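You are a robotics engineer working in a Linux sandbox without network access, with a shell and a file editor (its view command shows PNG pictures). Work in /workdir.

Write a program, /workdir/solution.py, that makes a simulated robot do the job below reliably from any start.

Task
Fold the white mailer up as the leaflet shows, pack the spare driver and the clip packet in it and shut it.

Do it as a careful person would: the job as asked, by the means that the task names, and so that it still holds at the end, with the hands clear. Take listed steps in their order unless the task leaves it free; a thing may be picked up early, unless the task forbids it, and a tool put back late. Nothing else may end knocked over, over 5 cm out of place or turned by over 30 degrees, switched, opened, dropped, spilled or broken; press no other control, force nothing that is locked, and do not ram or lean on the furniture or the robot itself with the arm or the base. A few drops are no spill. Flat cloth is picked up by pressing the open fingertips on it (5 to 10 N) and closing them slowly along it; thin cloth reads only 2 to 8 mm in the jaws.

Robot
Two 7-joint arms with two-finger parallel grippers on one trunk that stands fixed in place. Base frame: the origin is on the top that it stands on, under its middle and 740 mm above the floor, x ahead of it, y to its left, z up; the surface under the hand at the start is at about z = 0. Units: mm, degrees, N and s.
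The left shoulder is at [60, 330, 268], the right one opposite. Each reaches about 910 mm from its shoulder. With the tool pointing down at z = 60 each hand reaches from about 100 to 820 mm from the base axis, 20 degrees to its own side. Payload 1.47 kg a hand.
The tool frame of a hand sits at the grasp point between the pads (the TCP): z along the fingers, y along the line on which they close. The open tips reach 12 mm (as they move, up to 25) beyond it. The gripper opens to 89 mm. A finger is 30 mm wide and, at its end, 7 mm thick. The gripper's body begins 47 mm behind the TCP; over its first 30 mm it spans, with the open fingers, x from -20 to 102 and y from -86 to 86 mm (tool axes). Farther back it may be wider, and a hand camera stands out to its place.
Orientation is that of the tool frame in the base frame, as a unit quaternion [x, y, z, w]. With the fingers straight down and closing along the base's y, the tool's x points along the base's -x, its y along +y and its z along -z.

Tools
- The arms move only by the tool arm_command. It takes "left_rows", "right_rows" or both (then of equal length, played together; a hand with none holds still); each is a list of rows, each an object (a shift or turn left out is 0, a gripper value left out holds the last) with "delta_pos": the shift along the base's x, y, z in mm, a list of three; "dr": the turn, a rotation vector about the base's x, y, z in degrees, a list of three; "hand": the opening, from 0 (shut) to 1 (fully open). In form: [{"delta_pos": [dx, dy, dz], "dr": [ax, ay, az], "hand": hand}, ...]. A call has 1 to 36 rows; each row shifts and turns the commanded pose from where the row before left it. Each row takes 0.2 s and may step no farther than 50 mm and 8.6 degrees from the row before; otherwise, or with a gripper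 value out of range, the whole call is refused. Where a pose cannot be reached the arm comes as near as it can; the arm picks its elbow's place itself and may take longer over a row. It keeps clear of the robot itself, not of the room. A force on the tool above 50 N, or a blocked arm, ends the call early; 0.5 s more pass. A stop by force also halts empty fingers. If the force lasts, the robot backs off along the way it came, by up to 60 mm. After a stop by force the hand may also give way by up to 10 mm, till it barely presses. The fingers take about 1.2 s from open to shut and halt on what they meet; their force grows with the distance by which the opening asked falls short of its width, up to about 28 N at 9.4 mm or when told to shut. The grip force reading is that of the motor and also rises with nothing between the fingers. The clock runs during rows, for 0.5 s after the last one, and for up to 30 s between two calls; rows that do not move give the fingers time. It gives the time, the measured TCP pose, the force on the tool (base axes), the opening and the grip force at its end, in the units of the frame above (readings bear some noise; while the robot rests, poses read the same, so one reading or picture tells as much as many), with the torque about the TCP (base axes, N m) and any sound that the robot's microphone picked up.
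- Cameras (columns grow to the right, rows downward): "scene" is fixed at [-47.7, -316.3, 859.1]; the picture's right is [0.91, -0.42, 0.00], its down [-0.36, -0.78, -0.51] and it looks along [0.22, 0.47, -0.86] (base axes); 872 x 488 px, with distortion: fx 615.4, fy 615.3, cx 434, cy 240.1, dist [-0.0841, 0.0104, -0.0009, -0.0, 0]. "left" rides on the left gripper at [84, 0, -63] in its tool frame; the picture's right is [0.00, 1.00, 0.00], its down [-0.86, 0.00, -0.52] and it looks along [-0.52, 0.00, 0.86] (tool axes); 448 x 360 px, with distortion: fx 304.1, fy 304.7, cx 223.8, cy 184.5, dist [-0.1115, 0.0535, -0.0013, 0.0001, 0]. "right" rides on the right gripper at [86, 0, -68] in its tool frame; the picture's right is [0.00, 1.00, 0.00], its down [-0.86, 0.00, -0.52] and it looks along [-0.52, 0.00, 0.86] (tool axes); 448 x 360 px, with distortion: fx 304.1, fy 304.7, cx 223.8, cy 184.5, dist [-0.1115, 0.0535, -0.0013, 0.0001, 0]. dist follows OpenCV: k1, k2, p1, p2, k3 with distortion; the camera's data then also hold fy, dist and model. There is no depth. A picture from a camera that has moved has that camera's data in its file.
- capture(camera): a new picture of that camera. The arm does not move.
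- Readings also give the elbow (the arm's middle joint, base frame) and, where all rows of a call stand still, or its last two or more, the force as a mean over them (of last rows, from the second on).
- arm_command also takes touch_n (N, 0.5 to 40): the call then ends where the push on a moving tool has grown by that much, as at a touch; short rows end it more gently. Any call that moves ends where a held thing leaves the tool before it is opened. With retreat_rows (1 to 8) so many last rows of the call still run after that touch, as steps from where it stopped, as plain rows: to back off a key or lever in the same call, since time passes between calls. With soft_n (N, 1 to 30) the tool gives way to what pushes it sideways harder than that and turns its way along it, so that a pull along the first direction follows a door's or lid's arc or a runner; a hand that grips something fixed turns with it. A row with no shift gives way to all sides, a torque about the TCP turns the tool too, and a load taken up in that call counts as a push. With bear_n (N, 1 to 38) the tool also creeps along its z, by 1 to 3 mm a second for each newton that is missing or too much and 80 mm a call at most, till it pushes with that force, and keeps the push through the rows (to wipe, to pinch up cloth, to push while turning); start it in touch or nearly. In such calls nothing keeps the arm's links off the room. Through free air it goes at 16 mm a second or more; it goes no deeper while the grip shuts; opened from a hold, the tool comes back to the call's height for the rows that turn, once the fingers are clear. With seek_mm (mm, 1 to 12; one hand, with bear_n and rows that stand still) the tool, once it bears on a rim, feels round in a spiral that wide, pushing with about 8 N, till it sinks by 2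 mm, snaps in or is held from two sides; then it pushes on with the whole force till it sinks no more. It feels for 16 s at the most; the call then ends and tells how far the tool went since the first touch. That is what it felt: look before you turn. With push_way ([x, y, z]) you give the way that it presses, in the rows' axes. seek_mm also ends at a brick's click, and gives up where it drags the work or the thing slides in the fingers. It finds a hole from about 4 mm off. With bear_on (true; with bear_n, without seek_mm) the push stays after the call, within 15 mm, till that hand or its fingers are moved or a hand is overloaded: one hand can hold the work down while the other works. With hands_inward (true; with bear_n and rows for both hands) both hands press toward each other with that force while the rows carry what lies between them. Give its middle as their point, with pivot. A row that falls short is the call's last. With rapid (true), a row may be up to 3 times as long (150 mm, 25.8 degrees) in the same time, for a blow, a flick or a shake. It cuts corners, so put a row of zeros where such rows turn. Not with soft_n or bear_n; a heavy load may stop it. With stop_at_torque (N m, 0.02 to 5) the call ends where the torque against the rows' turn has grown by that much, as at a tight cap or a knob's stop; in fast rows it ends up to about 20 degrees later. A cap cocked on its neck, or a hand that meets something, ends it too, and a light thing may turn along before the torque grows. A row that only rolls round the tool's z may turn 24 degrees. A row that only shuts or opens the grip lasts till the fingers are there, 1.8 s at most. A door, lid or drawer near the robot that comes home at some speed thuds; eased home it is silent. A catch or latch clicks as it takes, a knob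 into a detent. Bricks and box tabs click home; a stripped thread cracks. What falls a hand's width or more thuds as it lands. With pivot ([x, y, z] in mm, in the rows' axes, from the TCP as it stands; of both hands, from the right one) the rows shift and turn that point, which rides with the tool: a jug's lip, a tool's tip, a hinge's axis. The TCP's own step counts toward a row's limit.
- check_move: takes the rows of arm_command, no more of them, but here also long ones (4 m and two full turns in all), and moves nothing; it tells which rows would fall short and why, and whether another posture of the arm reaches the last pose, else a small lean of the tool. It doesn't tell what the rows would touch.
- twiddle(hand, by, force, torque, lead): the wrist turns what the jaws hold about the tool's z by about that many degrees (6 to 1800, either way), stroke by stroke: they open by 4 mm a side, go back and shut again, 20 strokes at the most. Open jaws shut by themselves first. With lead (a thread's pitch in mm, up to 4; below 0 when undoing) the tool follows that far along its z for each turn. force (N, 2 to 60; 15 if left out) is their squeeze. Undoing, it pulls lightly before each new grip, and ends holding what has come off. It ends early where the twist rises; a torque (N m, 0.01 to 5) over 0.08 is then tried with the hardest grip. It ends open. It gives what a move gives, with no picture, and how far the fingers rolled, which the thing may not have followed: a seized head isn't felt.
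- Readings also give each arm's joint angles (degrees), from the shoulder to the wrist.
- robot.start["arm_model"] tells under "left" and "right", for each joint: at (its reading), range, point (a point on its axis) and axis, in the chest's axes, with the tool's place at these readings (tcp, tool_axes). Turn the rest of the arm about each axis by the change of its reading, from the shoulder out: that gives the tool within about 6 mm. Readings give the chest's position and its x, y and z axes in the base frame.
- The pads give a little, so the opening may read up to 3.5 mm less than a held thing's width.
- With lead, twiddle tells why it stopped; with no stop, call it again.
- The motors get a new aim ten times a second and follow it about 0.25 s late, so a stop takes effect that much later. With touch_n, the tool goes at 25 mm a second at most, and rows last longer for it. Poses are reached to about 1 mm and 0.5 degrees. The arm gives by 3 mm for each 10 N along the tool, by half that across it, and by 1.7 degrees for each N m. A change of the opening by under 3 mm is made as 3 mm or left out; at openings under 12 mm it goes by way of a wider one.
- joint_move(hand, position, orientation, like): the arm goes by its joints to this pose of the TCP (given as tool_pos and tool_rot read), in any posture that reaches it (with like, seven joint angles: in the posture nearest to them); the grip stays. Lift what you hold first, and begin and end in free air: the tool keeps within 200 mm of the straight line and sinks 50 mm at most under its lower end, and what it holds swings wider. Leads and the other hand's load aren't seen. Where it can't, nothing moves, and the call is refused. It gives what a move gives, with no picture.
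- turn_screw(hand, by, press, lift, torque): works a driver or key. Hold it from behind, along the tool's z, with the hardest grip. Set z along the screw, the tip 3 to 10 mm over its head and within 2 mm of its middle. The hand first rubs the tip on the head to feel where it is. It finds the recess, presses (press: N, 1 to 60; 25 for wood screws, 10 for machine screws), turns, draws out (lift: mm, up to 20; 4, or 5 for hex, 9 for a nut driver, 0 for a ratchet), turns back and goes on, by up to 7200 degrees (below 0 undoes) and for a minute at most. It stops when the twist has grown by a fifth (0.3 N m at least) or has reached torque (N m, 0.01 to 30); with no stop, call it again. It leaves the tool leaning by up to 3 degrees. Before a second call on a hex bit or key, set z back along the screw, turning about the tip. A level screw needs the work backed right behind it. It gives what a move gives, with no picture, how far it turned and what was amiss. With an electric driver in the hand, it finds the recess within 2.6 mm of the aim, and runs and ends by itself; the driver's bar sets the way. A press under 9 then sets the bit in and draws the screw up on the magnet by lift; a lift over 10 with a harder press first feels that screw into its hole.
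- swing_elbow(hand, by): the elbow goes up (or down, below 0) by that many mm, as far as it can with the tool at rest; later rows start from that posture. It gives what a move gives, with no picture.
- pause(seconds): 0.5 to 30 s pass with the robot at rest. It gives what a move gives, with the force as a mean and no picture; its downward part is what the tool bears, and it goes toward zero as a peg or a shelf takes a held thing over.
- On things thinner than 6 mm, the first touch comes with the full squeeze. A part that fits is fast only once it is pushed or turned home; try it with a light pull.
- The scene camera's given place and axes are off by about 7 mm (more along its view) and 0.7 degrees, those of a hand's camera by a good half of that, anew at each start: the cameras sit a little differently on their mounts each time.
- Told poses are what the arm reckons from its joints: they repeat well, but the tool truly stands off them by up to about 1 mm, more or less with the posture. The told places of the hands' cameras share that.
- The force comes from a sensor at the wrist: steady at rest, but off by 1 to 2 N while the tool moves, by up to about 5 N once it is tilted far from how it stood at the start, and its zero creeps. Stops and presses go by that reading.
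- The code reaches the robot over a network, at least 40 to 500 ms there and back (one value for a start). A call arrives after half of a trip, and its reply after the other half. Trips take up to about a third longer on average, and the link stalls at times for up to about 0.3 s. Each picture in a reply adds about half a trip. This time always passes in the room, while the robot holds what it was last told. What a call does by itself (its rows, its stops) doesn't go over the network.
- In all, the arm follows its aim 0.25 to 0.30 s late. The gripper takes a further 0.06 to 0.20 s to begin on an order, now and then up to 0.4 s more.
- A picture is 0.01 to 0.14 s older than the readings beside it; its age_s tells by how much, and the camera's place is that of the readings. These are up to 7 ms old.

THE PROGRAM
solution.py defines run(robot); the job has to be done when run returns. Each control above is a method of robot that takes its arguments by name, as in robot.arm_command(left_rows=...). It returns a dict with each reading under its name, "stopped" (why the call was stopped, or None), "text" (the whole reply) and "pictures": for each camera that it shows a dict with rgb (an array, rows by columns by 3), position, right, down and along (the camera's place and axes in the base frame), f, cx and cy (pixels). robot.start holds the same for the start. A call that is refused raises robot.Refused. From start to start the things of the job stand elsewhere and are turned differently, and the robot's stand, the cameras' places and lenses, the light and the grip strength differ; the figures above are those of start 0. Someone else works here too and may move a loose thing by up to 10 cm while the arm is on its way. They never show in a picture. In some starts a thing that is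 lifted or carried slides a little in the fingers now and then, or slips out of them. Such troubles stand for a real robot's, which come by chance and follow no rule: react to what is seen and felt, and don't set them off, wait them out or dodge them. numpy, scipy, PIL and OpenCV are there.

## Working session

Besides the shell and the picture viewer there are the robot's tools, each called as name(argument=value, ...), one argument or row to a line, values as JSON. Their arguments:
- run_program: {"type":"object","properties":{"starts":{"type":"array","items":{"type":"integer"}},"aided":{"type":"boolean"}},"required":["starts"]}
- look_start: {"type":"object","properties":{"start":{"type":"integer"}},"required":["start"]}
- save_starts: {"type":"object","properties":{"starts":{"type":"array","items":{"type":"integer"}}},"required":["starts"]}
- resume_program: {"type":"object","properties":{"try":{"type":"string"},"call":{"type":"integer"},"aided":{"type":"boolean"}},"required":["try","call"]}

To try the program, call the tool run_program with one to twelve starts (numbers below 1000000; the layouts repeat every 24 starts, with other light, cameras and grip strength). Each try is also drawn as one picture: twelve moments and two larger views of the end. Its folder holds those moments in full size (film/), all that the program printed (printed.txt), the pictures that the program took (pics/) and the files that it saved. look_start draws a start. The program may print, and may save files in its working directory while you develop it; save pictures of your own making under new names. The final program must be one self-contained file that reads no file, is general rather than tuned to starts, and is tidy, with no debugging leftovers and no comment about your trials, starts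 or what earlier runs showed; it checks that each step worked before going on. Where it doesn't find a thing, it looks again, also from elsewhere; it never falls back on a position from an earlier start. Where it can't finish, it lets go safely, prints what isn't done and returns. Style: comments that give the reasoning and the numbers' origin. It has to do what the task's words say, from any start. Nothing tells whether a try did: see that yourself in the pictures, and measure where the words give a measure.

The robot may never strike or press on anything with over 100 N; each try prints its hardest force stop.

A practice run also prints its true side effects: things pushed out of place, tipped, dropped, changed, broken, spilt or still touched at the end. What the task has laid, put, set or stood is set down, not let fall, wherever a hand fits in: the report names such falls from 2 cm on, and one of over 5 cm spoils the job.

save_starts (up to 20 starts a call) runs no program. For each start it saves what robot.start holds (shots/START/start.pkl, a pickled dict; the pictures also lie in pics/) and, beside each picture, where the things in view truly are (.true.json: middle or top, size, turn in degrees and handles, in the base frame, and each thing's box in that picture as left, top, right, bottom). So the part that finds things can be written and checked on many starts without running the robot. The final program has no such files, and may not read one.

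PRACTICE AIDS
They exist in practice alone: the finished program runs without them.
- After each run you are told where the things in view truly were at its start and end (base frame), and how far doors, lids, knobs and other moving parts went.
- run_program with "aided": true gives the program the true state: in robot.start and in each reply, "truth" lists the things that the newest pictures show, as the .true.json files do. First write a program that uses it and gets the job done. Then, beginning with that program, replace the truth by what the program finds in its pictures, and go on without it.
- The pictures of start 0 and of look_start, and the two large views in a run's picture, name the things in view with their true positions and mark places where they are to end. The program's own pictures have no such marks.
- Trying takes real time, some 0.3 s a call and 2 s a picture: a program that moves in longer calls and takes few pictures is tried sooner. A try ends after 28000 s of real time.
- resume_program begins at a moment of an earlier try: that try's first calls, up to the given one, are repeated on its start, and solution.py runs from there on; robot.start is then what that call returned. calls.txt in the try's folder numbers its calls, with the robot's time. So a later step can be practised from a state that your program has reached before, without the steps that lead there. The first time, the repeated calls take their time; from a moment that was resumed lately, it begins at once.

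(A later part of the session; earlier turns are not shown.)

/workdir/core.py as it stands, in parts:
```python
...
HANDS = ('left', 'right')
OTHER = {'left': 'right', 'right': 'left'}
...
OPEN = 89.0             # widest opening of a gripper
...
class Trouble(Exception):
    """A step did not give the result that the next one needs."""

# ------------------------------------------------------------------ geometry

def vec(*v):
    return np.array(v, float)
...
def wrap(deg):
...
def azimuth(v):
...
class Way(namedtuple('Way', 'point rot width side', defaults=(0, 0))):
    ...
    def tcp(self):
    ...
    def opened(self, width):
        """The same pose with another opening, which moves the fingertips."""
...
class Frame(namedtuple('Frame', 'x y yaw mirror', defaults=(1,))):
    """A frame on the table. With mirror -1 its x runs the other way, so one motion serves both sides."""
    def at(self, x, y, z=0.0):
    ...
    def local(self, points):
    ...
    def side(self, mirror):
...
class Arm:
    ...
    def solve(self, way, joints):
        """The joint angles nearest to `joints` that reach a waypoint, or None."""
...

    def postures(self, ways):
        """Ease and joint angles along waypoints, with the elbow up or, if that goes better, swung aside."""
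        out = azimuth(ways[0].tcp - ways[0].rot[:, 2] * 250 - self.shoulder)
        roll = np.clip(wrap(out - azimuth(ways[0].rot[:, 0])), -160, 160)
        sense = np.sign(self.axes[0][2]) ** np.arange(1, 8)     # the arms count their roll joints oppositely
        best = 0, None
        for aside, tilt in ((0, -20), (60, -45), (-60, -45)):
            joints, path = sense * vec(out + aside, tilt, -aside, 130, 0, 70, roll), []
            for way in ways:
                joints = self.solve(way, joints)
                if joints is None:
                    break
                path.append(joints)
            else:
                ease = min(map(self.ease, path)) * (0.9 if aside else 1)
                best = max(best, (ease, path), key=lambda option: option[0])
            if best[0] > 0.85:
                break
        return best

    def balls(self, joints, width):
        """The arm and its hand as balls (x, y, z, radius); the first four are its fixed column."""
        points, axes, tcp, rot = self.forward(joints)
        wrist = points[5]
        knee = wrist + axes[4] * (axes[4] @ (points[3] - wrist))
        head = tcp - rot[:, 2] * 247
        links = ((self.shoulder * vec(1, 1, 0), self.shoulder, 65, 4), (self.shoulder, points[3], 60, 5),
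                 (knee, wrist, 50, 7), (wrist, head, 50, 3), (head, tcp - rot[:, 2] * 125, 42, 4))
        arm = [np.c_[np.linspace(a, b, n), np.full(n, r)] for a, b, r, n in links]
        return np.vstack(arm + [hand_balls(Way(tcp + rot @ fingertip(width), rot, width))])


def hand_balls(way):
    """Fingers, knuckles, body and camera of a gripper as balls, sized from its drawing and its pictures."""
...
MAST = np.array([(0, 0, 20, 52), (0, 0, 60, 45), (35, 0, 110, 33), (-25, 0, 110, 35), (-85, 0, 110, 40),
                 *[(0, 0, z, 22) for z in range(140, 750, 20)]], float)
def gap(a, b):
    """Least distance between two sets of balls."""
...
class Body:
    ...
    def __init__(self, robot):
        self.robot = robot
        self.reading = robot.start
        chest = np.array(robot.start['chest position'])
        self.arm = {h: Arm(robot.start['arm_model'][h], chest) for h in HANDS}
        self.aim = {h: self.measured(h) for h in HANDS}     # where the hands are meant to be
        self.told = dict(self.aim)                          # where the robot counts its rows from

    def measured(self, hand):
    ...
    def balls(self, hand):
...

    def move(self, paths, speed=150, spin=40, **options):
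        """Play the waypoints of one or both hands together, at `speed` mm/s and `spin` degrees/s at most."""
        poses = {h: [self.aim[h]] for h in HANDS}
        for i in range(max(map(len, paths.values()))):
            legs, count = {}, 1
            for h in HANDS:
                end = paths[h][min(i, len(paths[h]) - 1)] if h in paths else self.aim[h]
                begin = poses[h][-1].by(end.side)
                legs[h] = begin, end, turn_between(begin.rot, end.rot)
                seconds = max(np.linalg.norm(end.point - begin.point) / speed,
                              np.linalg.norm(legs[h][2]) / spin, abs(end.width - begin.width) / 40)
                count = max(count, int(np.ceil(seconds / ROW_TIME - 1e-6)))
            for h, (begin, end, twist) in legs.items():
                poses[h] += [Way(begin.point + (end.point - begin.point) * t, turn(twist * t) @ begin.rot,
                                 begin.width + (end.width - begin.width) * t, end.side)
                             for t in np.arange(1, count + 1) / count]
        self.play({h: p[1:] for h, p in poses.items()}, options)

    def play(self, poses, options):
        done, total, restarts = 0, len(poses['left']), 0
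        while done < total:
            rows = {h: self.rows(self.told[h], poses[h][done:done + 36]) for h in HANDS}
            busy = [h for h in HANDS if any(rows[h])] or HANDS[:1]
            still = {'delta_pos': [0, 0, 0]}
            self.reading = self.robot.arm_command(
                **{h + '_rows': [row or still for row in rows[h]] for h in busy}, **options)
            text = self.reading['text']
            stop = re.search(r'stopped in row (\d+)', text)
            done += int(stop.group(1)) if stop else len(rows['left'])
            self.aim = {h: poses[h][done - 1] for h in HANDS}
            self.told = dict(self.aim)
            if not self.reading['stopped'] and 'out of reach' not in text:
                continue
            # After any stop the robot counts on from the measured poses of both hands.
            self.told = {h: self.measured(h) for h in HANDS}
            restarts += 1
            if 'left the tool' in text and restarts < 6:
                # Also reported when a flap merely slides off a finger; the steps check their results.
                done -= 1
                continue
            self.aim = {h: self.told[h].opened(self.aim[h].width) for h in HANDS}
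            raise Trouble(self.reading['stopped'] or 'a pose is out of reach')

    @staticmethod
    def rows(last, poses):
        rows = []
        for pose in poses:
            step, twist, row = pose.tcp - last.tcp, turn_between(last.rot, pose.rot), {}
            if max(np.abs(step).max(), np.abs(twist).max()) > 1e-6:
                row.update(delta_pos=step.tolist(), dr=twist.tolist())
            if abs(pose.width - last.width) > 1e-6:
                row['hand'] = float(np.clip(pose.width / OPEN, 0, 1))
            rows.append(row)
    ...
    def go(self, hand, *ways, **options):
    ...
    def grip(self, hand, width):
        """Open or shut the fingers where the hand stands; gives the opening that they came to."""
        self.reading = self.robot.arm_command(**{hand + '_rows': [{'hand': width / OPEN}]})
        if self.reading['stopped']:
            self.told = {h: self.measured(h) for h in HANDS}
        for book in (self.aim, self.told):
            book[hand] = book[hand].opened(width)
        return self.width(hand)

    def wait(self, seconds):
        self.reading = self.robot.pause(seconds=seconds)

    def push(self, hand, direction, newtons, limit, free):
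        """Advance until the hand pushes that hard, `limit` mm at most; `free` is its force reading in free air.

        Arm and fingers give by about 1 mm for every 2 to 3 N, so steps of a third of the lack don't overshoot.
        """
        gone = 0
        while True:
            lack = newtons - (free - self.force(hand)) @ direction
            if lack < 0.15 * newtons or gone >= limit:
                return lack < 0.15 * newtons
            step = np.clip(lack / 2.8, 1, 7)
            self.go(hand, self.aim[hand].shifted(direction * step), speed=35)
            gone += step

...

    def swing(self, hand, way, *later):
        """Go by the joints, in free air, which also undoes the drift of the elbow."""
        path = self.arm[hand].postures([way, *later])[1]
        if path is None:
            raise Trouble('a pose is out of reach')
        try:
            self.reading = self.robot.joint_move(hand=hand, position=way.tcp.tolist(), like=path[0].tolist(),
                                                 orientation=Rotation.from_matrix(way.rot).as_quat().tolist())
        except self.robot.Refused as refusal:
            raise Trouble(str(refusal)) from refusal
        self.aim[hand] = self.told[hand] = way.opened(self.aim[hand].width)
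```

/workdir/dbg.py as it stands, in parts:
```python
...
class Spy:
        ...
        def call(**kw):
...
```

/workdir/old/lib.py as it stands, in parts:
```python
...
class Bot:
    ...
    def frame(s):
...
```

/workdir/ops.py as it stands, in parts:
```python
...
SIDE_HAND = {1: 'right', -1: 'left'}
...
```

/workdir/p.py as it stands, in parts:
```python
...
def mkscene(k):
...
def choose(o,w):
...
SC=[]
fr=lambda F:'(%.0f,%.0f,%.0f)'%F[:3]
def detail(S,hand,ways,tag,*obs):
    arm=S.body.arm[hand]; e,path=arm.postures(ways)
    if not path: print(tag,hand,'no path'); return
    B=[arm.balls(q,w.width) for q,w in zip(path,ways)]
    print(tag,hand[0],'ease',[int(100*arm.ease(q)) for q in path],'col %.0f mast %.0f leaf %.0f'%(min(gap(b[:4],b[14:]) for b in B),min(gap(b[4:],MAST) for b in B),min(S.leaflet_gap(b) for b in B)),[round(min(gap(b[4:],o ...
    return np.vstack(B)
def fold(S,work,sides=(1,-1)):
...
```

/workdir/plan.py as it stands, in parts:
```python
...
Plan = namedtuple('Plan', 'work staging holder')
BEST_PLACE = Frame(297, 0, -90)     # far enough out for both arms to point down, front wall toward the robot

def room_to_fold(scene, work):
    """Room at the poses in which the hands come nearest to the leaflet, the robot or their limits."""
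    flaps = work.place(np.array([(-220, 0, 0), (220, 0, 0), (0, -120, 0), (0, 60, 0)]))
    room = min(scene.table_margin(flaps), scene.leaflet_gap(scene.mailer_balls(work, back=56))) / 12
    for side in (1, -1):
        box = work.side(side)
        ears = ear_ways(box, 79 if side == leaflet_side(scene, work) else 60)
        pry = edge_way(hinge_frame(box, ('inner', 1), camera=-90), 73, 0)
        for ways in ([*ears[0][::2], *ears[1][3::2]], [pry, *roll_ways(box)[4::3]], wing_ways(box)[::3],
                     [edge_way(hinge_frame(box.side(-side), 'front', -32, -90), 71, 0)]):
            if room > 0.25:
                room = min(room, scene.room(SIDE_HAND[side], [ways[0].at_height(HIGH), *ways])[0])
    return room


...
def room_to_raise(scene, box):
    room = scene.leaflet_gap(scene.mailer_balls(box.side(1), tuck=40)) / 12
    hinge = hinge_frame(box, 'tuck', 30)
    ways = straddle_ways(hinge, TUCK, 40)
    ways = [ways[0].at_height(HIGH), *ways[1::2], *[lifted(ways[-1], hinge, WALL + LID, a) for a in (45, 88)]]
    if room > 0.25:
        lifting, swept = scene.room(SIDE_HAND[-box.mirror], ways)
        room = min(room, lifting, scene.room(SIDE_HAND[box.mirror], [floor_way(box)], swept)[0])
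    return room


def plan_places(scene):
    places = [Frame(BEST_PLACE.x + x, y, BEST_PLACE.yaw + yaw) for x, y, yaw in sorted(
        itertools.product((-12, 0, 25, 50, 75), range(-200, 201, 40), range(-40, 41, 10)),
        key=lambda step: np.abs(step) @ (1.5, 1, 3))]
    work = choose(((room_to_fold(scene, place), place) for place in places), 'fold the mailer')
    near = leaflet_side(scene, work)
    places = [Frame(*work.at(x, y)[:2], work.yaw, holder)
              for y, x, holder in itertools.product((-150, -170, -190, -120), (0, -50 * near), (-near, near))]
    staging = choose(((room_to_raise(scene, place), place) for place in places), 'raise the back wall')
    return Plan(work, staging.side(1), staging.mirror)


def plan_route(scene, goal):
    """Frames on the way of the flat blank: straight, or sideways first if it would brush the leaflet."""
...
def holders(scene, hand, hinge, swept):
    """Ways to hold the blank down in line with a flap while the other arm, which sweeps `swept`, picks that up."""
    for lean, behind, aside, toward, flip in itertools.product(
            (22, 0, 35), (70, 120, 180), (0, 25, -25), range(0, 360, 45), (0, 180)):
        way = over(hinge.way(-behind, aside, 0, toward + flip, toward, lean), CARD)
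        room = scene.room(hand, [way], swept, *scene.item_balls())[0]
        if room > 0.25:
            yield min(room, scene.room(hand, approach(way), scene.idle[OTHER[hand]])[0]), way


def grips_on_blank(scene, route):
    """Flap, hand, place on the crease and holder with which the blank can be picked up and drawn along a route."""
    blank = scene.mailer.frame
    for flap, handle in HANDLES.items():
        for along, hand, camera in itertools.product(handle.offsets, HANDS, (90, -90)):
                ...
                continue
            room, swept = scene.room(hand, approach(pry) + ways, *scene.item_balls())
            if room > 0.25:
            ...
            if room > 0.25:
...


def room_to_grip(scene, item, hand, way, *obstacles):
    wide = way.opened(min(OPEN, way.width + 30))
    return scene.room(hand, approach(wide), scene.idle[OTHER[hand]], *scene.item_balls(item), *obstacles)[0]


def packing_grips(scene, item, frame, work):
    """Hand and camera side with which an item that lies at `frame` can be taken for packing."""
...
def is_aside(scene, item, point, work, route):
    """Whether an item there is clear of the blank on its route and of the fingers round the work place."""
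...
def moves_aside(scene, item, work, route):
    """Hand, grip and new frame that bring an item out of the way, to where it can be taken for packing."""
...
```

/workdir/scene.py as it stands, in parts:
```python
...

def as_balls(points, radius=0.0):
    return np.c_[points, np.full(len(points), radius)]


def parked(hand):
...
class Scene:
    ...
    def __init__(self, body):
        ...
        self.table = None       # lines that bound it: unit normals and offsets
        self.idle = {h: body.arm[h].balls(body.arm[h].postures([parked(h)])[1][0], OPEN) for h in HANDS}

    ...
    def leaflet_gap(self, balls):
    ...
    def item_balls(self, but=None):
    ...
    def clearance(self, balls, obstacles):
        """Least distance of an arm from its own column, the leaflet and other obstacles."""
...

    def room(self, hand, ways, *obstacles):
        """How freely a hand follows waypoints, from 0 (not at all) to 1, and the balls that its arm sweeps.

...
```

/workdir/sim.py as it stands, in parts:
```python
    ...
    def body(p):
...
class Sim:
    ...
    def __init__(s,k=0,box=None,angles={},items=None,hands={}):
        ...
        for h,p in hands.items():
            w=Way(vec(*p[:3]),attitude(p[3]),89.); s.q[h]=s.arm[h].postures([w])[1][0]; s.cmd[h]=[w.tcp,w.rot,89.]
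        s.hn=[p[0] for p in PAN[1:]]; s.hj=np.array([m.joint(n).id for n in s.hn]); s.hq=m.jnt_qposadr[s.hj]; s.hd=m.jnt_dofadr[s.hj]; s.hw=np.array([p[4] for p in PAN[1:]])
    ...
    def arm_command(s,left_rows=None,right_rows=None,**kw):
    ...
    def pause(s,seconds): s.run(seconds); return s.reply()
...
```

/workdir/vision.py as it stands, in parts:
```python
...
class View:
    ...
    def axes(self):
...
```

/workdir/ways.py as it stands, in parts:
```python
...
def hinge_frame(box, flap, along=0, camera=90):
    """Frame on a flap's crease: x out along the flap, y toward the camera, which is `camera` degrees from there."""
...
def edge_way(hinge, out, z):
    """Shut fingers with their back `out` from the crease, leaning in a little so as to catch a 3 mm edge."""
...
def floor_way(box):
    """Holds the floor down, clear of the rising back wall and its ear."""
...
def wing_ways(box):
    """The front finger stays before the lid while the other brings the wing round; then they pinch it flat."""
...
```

```bash
cd /workdir && cat > x.py <<'E'
exec(open('p.py').read())
S=mkscene(18); fold(S,Frame(370,-190,-78)); fold(S,Frame(345,-150,-68))
E
python3 x.py
```

```text
ear r ease [100, 77, 96, 84, 82, 100, 100, 81, 100, 100, 100, 100] col 64 mast 114 leaf 214 [] [-40. -21.  44. 170.  31.  29.  52.]
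side r ease [100, 10, 100, 100, 31, 24] col 103 mast 140 leaf 223 [] [-71.  11.  54. 150. -25.  25. 174.]
wing r ease [100, 100, 100, 100] col 214 mast 254 leaf 272 [] [ -8.  -2.  -5. 112.  29.  86.  59.]
front r ease [100, 22] col 26 mast 172 leaf 242 [] [ -4. -26.  41. 178.  37.  29.  77.]
ear l ease [68, 65, 97, 100, 97, 62, 85, 100, 100, 100, 100, 100] col 173 mast 129 leaf 3 [] [ 27.  16.  29. 147.  26.   0. 130.]
side l ease [100, 100, 100, 100, 100, 100] col 189 mast 112 leaf 0 [] [  49.  -15.    0.  121.   -1.   75. -119.]
wing l ease [100, 97, 82, 90] col 224 mast 177 leaf -1 [] [ 53.   6.  -2. 136.  61.  16.  97.]
front l ease [100, 100] col 333 mast -46 leaf 126 [] [-56. -29. 109.  88.  29.  84. 154.]
ear r ease [100, 72, 100, 100, 100, 100, 100, 100, 100, 100, 100, 100] col 61 mast 242 leaf 165 [] [  3. -16.  -0. 171.  -0.  25.  71.]
side r ease [100, 100, 100, 100, 32, 18] col 36 mast 243 leaf 208 [] [106.  -8. -85. 176.  14. -26. 163.]
wing r ease [100, 100, 100, 100] col 217 mast 254 leaf 220 [] [  1.  -1.  -5. 111.  29.  87.  58.]
front r ease [100, 18] col 24 mast 176 leaf 223 [] [  3. -26.  40. 178.  38.  29.  74.]
ear left no path
side l ease [100, 100, 100, 100, 100, 100] col 133 mast 85 leaf 41 [] [  54.  -27.    0.  132.   -0.   77. -104.]
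wing l ease [100, 73, 57, 55] col 167 mast 149 leaf 18 [] [ 20.   1.  37. 142.  53.   7. 118.]
front l ease [100, 100] col 309 mast 112 leaf 144 [] [   9.   24.   76.   95.  -22.   79. -160.]
```

```bash
cd /workdir && python3 - <<'E'
s=open('core.py').read()
a=s.index('    def postures'); b=s.index('    def balls(self, joints')
s=s[:a]+'''    def postures(self, ways):
        """Yields ease and joint angles along waypoints: with the elbow up, then swung farther and farther aside."""
        out = azimuth(ways[0].tcp - ways[0].rot[:, 2] * 250 - self.shoulder)
        roll = np.clip(wrap(out - azimuth(ways[0].rot[:, 0])), -160, 160)
        sense = np.sign(self.axes[0][2]) ** np.arange(1, 8)     # the arms count their roll joints oppositely
        for aside in (0, 30, -30, 60, -60):
            joints, path = sense * vec(out + aside, -20 - 0.4 * abs(aside), -aside, 130, 0, 70, roll), []
            for way in ways:
                joints = self.solve(way, joints)
                if joints is None:
                    break
                path.append(joints)
            else:
                yield min(map(self.ease, path)) * (1 - abs(aside) / 600), path

'''+s[b:]
a=s.index('    def swing')
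s=s[:a]+'''    def swing(self, hand, way, joints):
        """Go by the joints, in free air, which also undoes the drift of the elbow."""
        self.call(self.robot.joint_move, hand=hand, position=way.tcp.tolist(), like=joints.tolist(),
                  orientation=Rotation.from_matrix(way.rot).as_quat().tolist())
        self.aim[hand] = self.told[hand] = way.opened(self.aim[hand].width)
        if self.reading['stopped']:
            self.halt()
'''
s=s.replace('''    def move(self, paths''','''    def call(self, control, **arguments):
        try:
            self.reading = control(**arguments)
        except self.robot.Refused as refusal:
            raise Trouble(str(refusal)) from refusal
        self.clicks += 'click' in self.reading['text']

    def halt(self):
        """After any stop the robot counts on from the measured poses of both hands."""
        self.aim = {h: self.measured(h).opened(self.aim[h].width) for h in HANDS}
        self.told = dict(self.aim)
        raise Stopped(self.reading['stopped'] or 'a pose is out of reach')

    def move(self, paths''')
s=s.replace('''            self.reading = self.robot.arm_command(
                **{h + '_rows': [row or still for row in rows[h]] for h in busy}, **options)''','''            self.call(self.robot.arm_command, **options,
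                      **{h + '_rows': [row or still for row in rows[h]] for h in busy})''')
a=s.index("            # After any stop the robot counts on"); b=s.index("    @staticmethod\n    def rows")
s=s[:a]+'''            restarts += 1
            if 'left the tool' not in text or restarts > 5:
                self.halt()
            # That is also reported when a flap merely slides off a finger, so go on; the steps check their results.
            self.told = {h: self.measured(h) for h in HANDS}
            done -= 1

'''+s[b:]
s=s.replace("self.reading = self.robot.arm_command(**{hand + '_rows': [{'hand': width / OPEN}]})","self.call(self.robot.arm_command, **{hand + '_rows': [{'hand': width / OPEN}]})")
s=s.replace("self.reading = self.robot.pause(seconds=seconds)","self.call(self.robot.pause, seconds=seconds)")
s=s.replace("        chest = np.array(robot.start['chest position'])\n","        self.clicks = 0\n        chest = np.array(robot.start['chest position'])\n")
s=s.replace('''

# ------------------------------------------------------------------ geometry''','''

class Stopped(Trouble):
    """The robot ended a motion early."""


# ------------------------------------------------------------------ geometry''')
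s=s.replace('''    def push(self''','''    def touches(self, hand, way, newtons):
        """Go slowly toward a waypoint until something is met; tells whether that happened."""
        try:
            self.go(hand, way, speed=15, touch_n=newtons)
        except Stopped:
            return True
        return False

    def push(self''')
open('core.py','w').write(s)
s=open('scene.py').read()
s=s.replace("body.arm[h].postures([parked(h)])[1][0]","next(body.arm[h].postures([parked(h)]))[1][0]")
a=s.index('    def room(')
s=s[:a]+'''    def posture(self, hand, ways, obstacles):
        """The freest posture along waypoints: its room, from 0 (none) to 1, its joint angles and the balls it sweeps.

        12 mm count as ample clearance, since the things are placed to about 3 mm.
        """
        arm, best = self.body.arm[hand], Posture(-np.inf, None, None)
        for ease, path in arm.postures(ways):
            swept = [arm.balls(joints, way.width) for joints, way in zip(path, ways)]
            room = ease * min(1, min(self.clearance(balls, obstacles) for balls in swept) / 12)
            best = max(best, Posture(room if room > 0 else ease - 1, path[0], np.vstack(swept)), key=lambda p: p.room)
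            if best.room > 0.85:
                break
        return best

    def room(self, hand, ways, *obstacles):
        """The same for a motion that is only planned; most are ruled out quickly by the gripper alone."""
        obstacles = np.vstack([MAST, self.idle[OTHER[hand]][:4], *obstacles])
        gripper = np.vstack([hand_balls(way) for way in ways])
        if min(gap(gripper, obstacles), gap(gripper, self.idle[hand][:4]), self.leaflet_gap(gripper)) < 2:
            return Posture(0, None, None)
        return self.posture(hand, ways, obstacles)
'''
s=s.replace("\n\ndef as_balls","\nPosture = namedtuple('Posture', 'room joints swept')\n\n\ndef as_balls",1)
open('scene.py','w').write(s)
import re
s=open('plan.py').read()
s=s.replace("*ways])[0])","*ways]).room)").replace('''        lifting, swept = scene.room(SIDE_HAND[-box.mirror], ways)
        room = min(room, lifting, scene.room(SIDE_HAND[box.mirror], [floor_way(box)], swept)[0])
    return room''','''        lifting = scene.room(SIDE_HAND[-box.mirror], ways)
        room = min(room, lifting.room)
    if room > 0.25:
        room = min(room, scene.room(SIDE_HAND[box.mirror], [floor_way(box)], lifting.swept).room)
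    return room''')
s=s.replace("*scene.item_balls())[0]","*scene.item_balls()).room").replace("scene.idle[OTHER[hand]])[0]","scene.idle[OTHER[hand]]).room").replace("*obstacles)[0]","*obstacles).room").replace("room, swept = scene.room(","room, _, swept = scene.room(")
s=s.replace("""wing_ways(box)[::3],
                     [edge_way(hinge_frame(box.side(-side), 'front', -32, -90), 71, 0)]):""","wing_ways(box)[::3]):")
s=s.replace("Frame(297, 0, -90) ","Frame(305, 0, -90) ").replace("(-12, 0, 25, 50, 75)","(-20, -10, 0, 20, 45, 70)")
open('plan.py','w').write(s)
s=open('p.py').read().replace("e,path=arm.postures(ways)","e,path=max(arm.postures(ways),key=lambda x:x[0],default=(0,None))"); open('p.py','w').write(s)
s=open('sim.py').read().replace("s.arm[h].postures([w])[1][0]","next(s.arm[h].postures([w]))[1][0]"); open('sim.py','w').write(s)
E
cat > x.py <<'E'
exec(open('p.py').read())
for k in map(int,sys.argv[1:]):
    S=mkscene(k); SC.clear(); t=time.time(); o=[]
    try:
        P=plan_places(S); o+=[fr(P.work),fr(P.staging),P.holder]; route=plan_route(S,P.staging); both=route+[Frame(*(np.array(P.staging[:3])*.5+np.array(P.work[:3])*.5))]
        for it in S.items:
            if is_aside(S,it,it.frame.at(0,0),P.work,both) and any(r>.4 for r,_ in packing_grips(S,it,it.frame,P.work)): o.append('stay'); continue
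            h,w,F=choose(moves_aside(S,it,P.work,both),it.name); it.frame=F; o+=[h[0]+'%.0f/%.0f'%(np.degrees(np.arccos(-w.rot[2,2])),w.width)+fr(F)]
        f,h,al,c,hw=choose(grips_on_blank(S,route),'blank'); o+=[f,h[0],al,c,S.mailer.frame.local(hw.point)[:2].round(),'%.0f'%np.degrees(np.arccos(-hw.rot[2,2]))]
    except Trouble as e: o.append(e)
    print(k,*o,SC,round(time.time()-t))
E
python3 x.py 0 1 2 3 4 5 6 7 8 9 10 11 > /tmp/a & python3 x.py 12 13 15 16 19 20 21 22 23 14 18 >/tmp/b; wait; cat /tmp/a /tmp/b
```

```text
0 (295,0,-90) (145,-50,-90) -1 l28/74(300,420,0) l14/42(460,-180,135) tuck l 0 90 [ 0. 87.] 22 [0.46, 0.84, 0.98, 0.95, 0.85] 26
1 (325,0,-90) (175,0,-90) -1 l14/36(320,300,0) stay tuck l 0 90 [-25. 137.] 22 [0.67, 0.8, 1.0, 0.71] 32
2 (325,0,-90) (175,-50,-90) -1 stay l14/62(500,-200,45) tuck l 0 90 [-0. 87.] 22 [0.67, 0.73, 0.92, 0.84] 35
3 (305,0,-90) (155,0,-90) 1 r14/36(460,160,0) r28/62(200,-540,135) tuck l 0 90 [-25.  87.] 22 [0.53, 0.73, 1.0, 1.0, 0.86] 24
4 (305,0,-90) (155,0,-90) 1 stay l14/42(460,-200,0) tuck l 0 90 [-0. 87.] 22 [0.53, 0.73, 0.92, 1.0] 34
5 (325,0,-90) (175,0,-90) -1 stay r28/42(320,-300,0) tuck l 0 90 [-25. 137.] 22 [0.67, 0.8, 0.87, 0.72] 44
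6 (325,0,-90) (175,0,-90) 1 stay r14/42(480,-140,225) tuck l 0 90 [ 0. 87.] 22 [0.67, 0.8, 0.83, 0.75] 36
7 (305,0,-90) (155,0,-90) -1 r14/36(460,160,0) stay ('inner', -1) r 0 -90 [-31. -25.] 35 [0.53, 0.73, 1.0, 0.56] 27
8 (305,0,-90) (155,0,-90) -1 l14/36(320,300,0) stay tuck l 0 -90 [ 0. 87.] 22 [0.53, 0.73, 1.0, 0.76] 24
9 (295,0,-90) (145,-50,-90) -1 l28/36(280,460,135) l14/42(460,-160,225) tuck l 0 90 [ 25. 137.] 22 [0.46, 0.84, 1.0, 0.81, 0.72] 23
10 (325,0,-90) (175,0,-90) 1 l28/36(280,460,135) l14/42(480,-220,90) tuck r 0 90 [-25.  27.] 22 [0.67, 0.8, 0.72, 0.89, 0.86] 50
11 (305,0,-90) (155,0,-90) 1 l28/36(320,300,90) r28/42(160,-560,0) tuck l 0 90 [-0. 87.] 22 [0.53, 0.73, 0.58, 0.9, 1.0] 25
12 (325,0,-90) (175,0,-90) 1 stay l14/42(500,-220,90) tuck l 0 90 [ 25. 137.] 22 [0.67, 0.8, 0.7, 0.72] 39
13 (325,0,-90) (175,0,-90) -1 r14/36(480,220,225) stay tuck r -30 90 [30. 87.] 22 [0.67, 0.8, 0.93, 0.95] 35
15 (325,0,-90) (155,-50,-90) -1 stay l14/42(480,-160,0) tuck l -30 90 [ 55. 137.] 22 [0.67, 0.85, 1.0, 0.72] 32
16 (325,0,-90) (175,0,-90) -1 stay stay tuck l 30 90 [-55. 137.] 22 [0.67, 0.8, 0.72] 42
19 (325,0,-90) (175,0,-90) -1 stay l14/42(480,-160,135) tuck l 0 90 [ 0. 87.] 22 [0.67, 0.8, 0.71, 0.95] 38
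20 (305,0,-90) (155,50,-90) 1 l14/36(320,300,0) stay ('inner', -1) r 0 -90 [ 29. -25.] 22 [0.53, 0.85, 1.0, 0.9] 25
21 (325,0,-90) (175,0,-90) -1 stay l14/42(480,-160,45) ('inner', 1) l 0 90 [ 81. -25.] 22 [0.67, 0.8, 0.81, 0.94] 36
22 (325,0,-90) (175,-50,-90) -1 stay l14/42(480,-200,90) tuck l 0 90 [ 0. 87.] 22 [0.67, 0.87, 0.86, 1.0] 35
23 (325,0,-90) (175,0,-90) 1 l14/36(320,300,0) stay tuck l 0 90 [-25.  87.] 22 [0.59, 0.8, 0.74, 0.77] 29
14 (295,-200,-50) (203,-277,-50) -1 l28/74(200,540,90) l14/42(460,0,225) tuck l 0 -90 [-0. 27.] 22 [0.37, 1.0, 0.95, 0.72, 0.9] 22
18 (295,-200,-50) (203,-277,-50) -1 l28/36(200,540,0) l14/42(480,-20,225) tuck l 0 -90 [-25.  27.] 0 [0.37, 1.0, 1.0, 0.77, 0.77] 18
```

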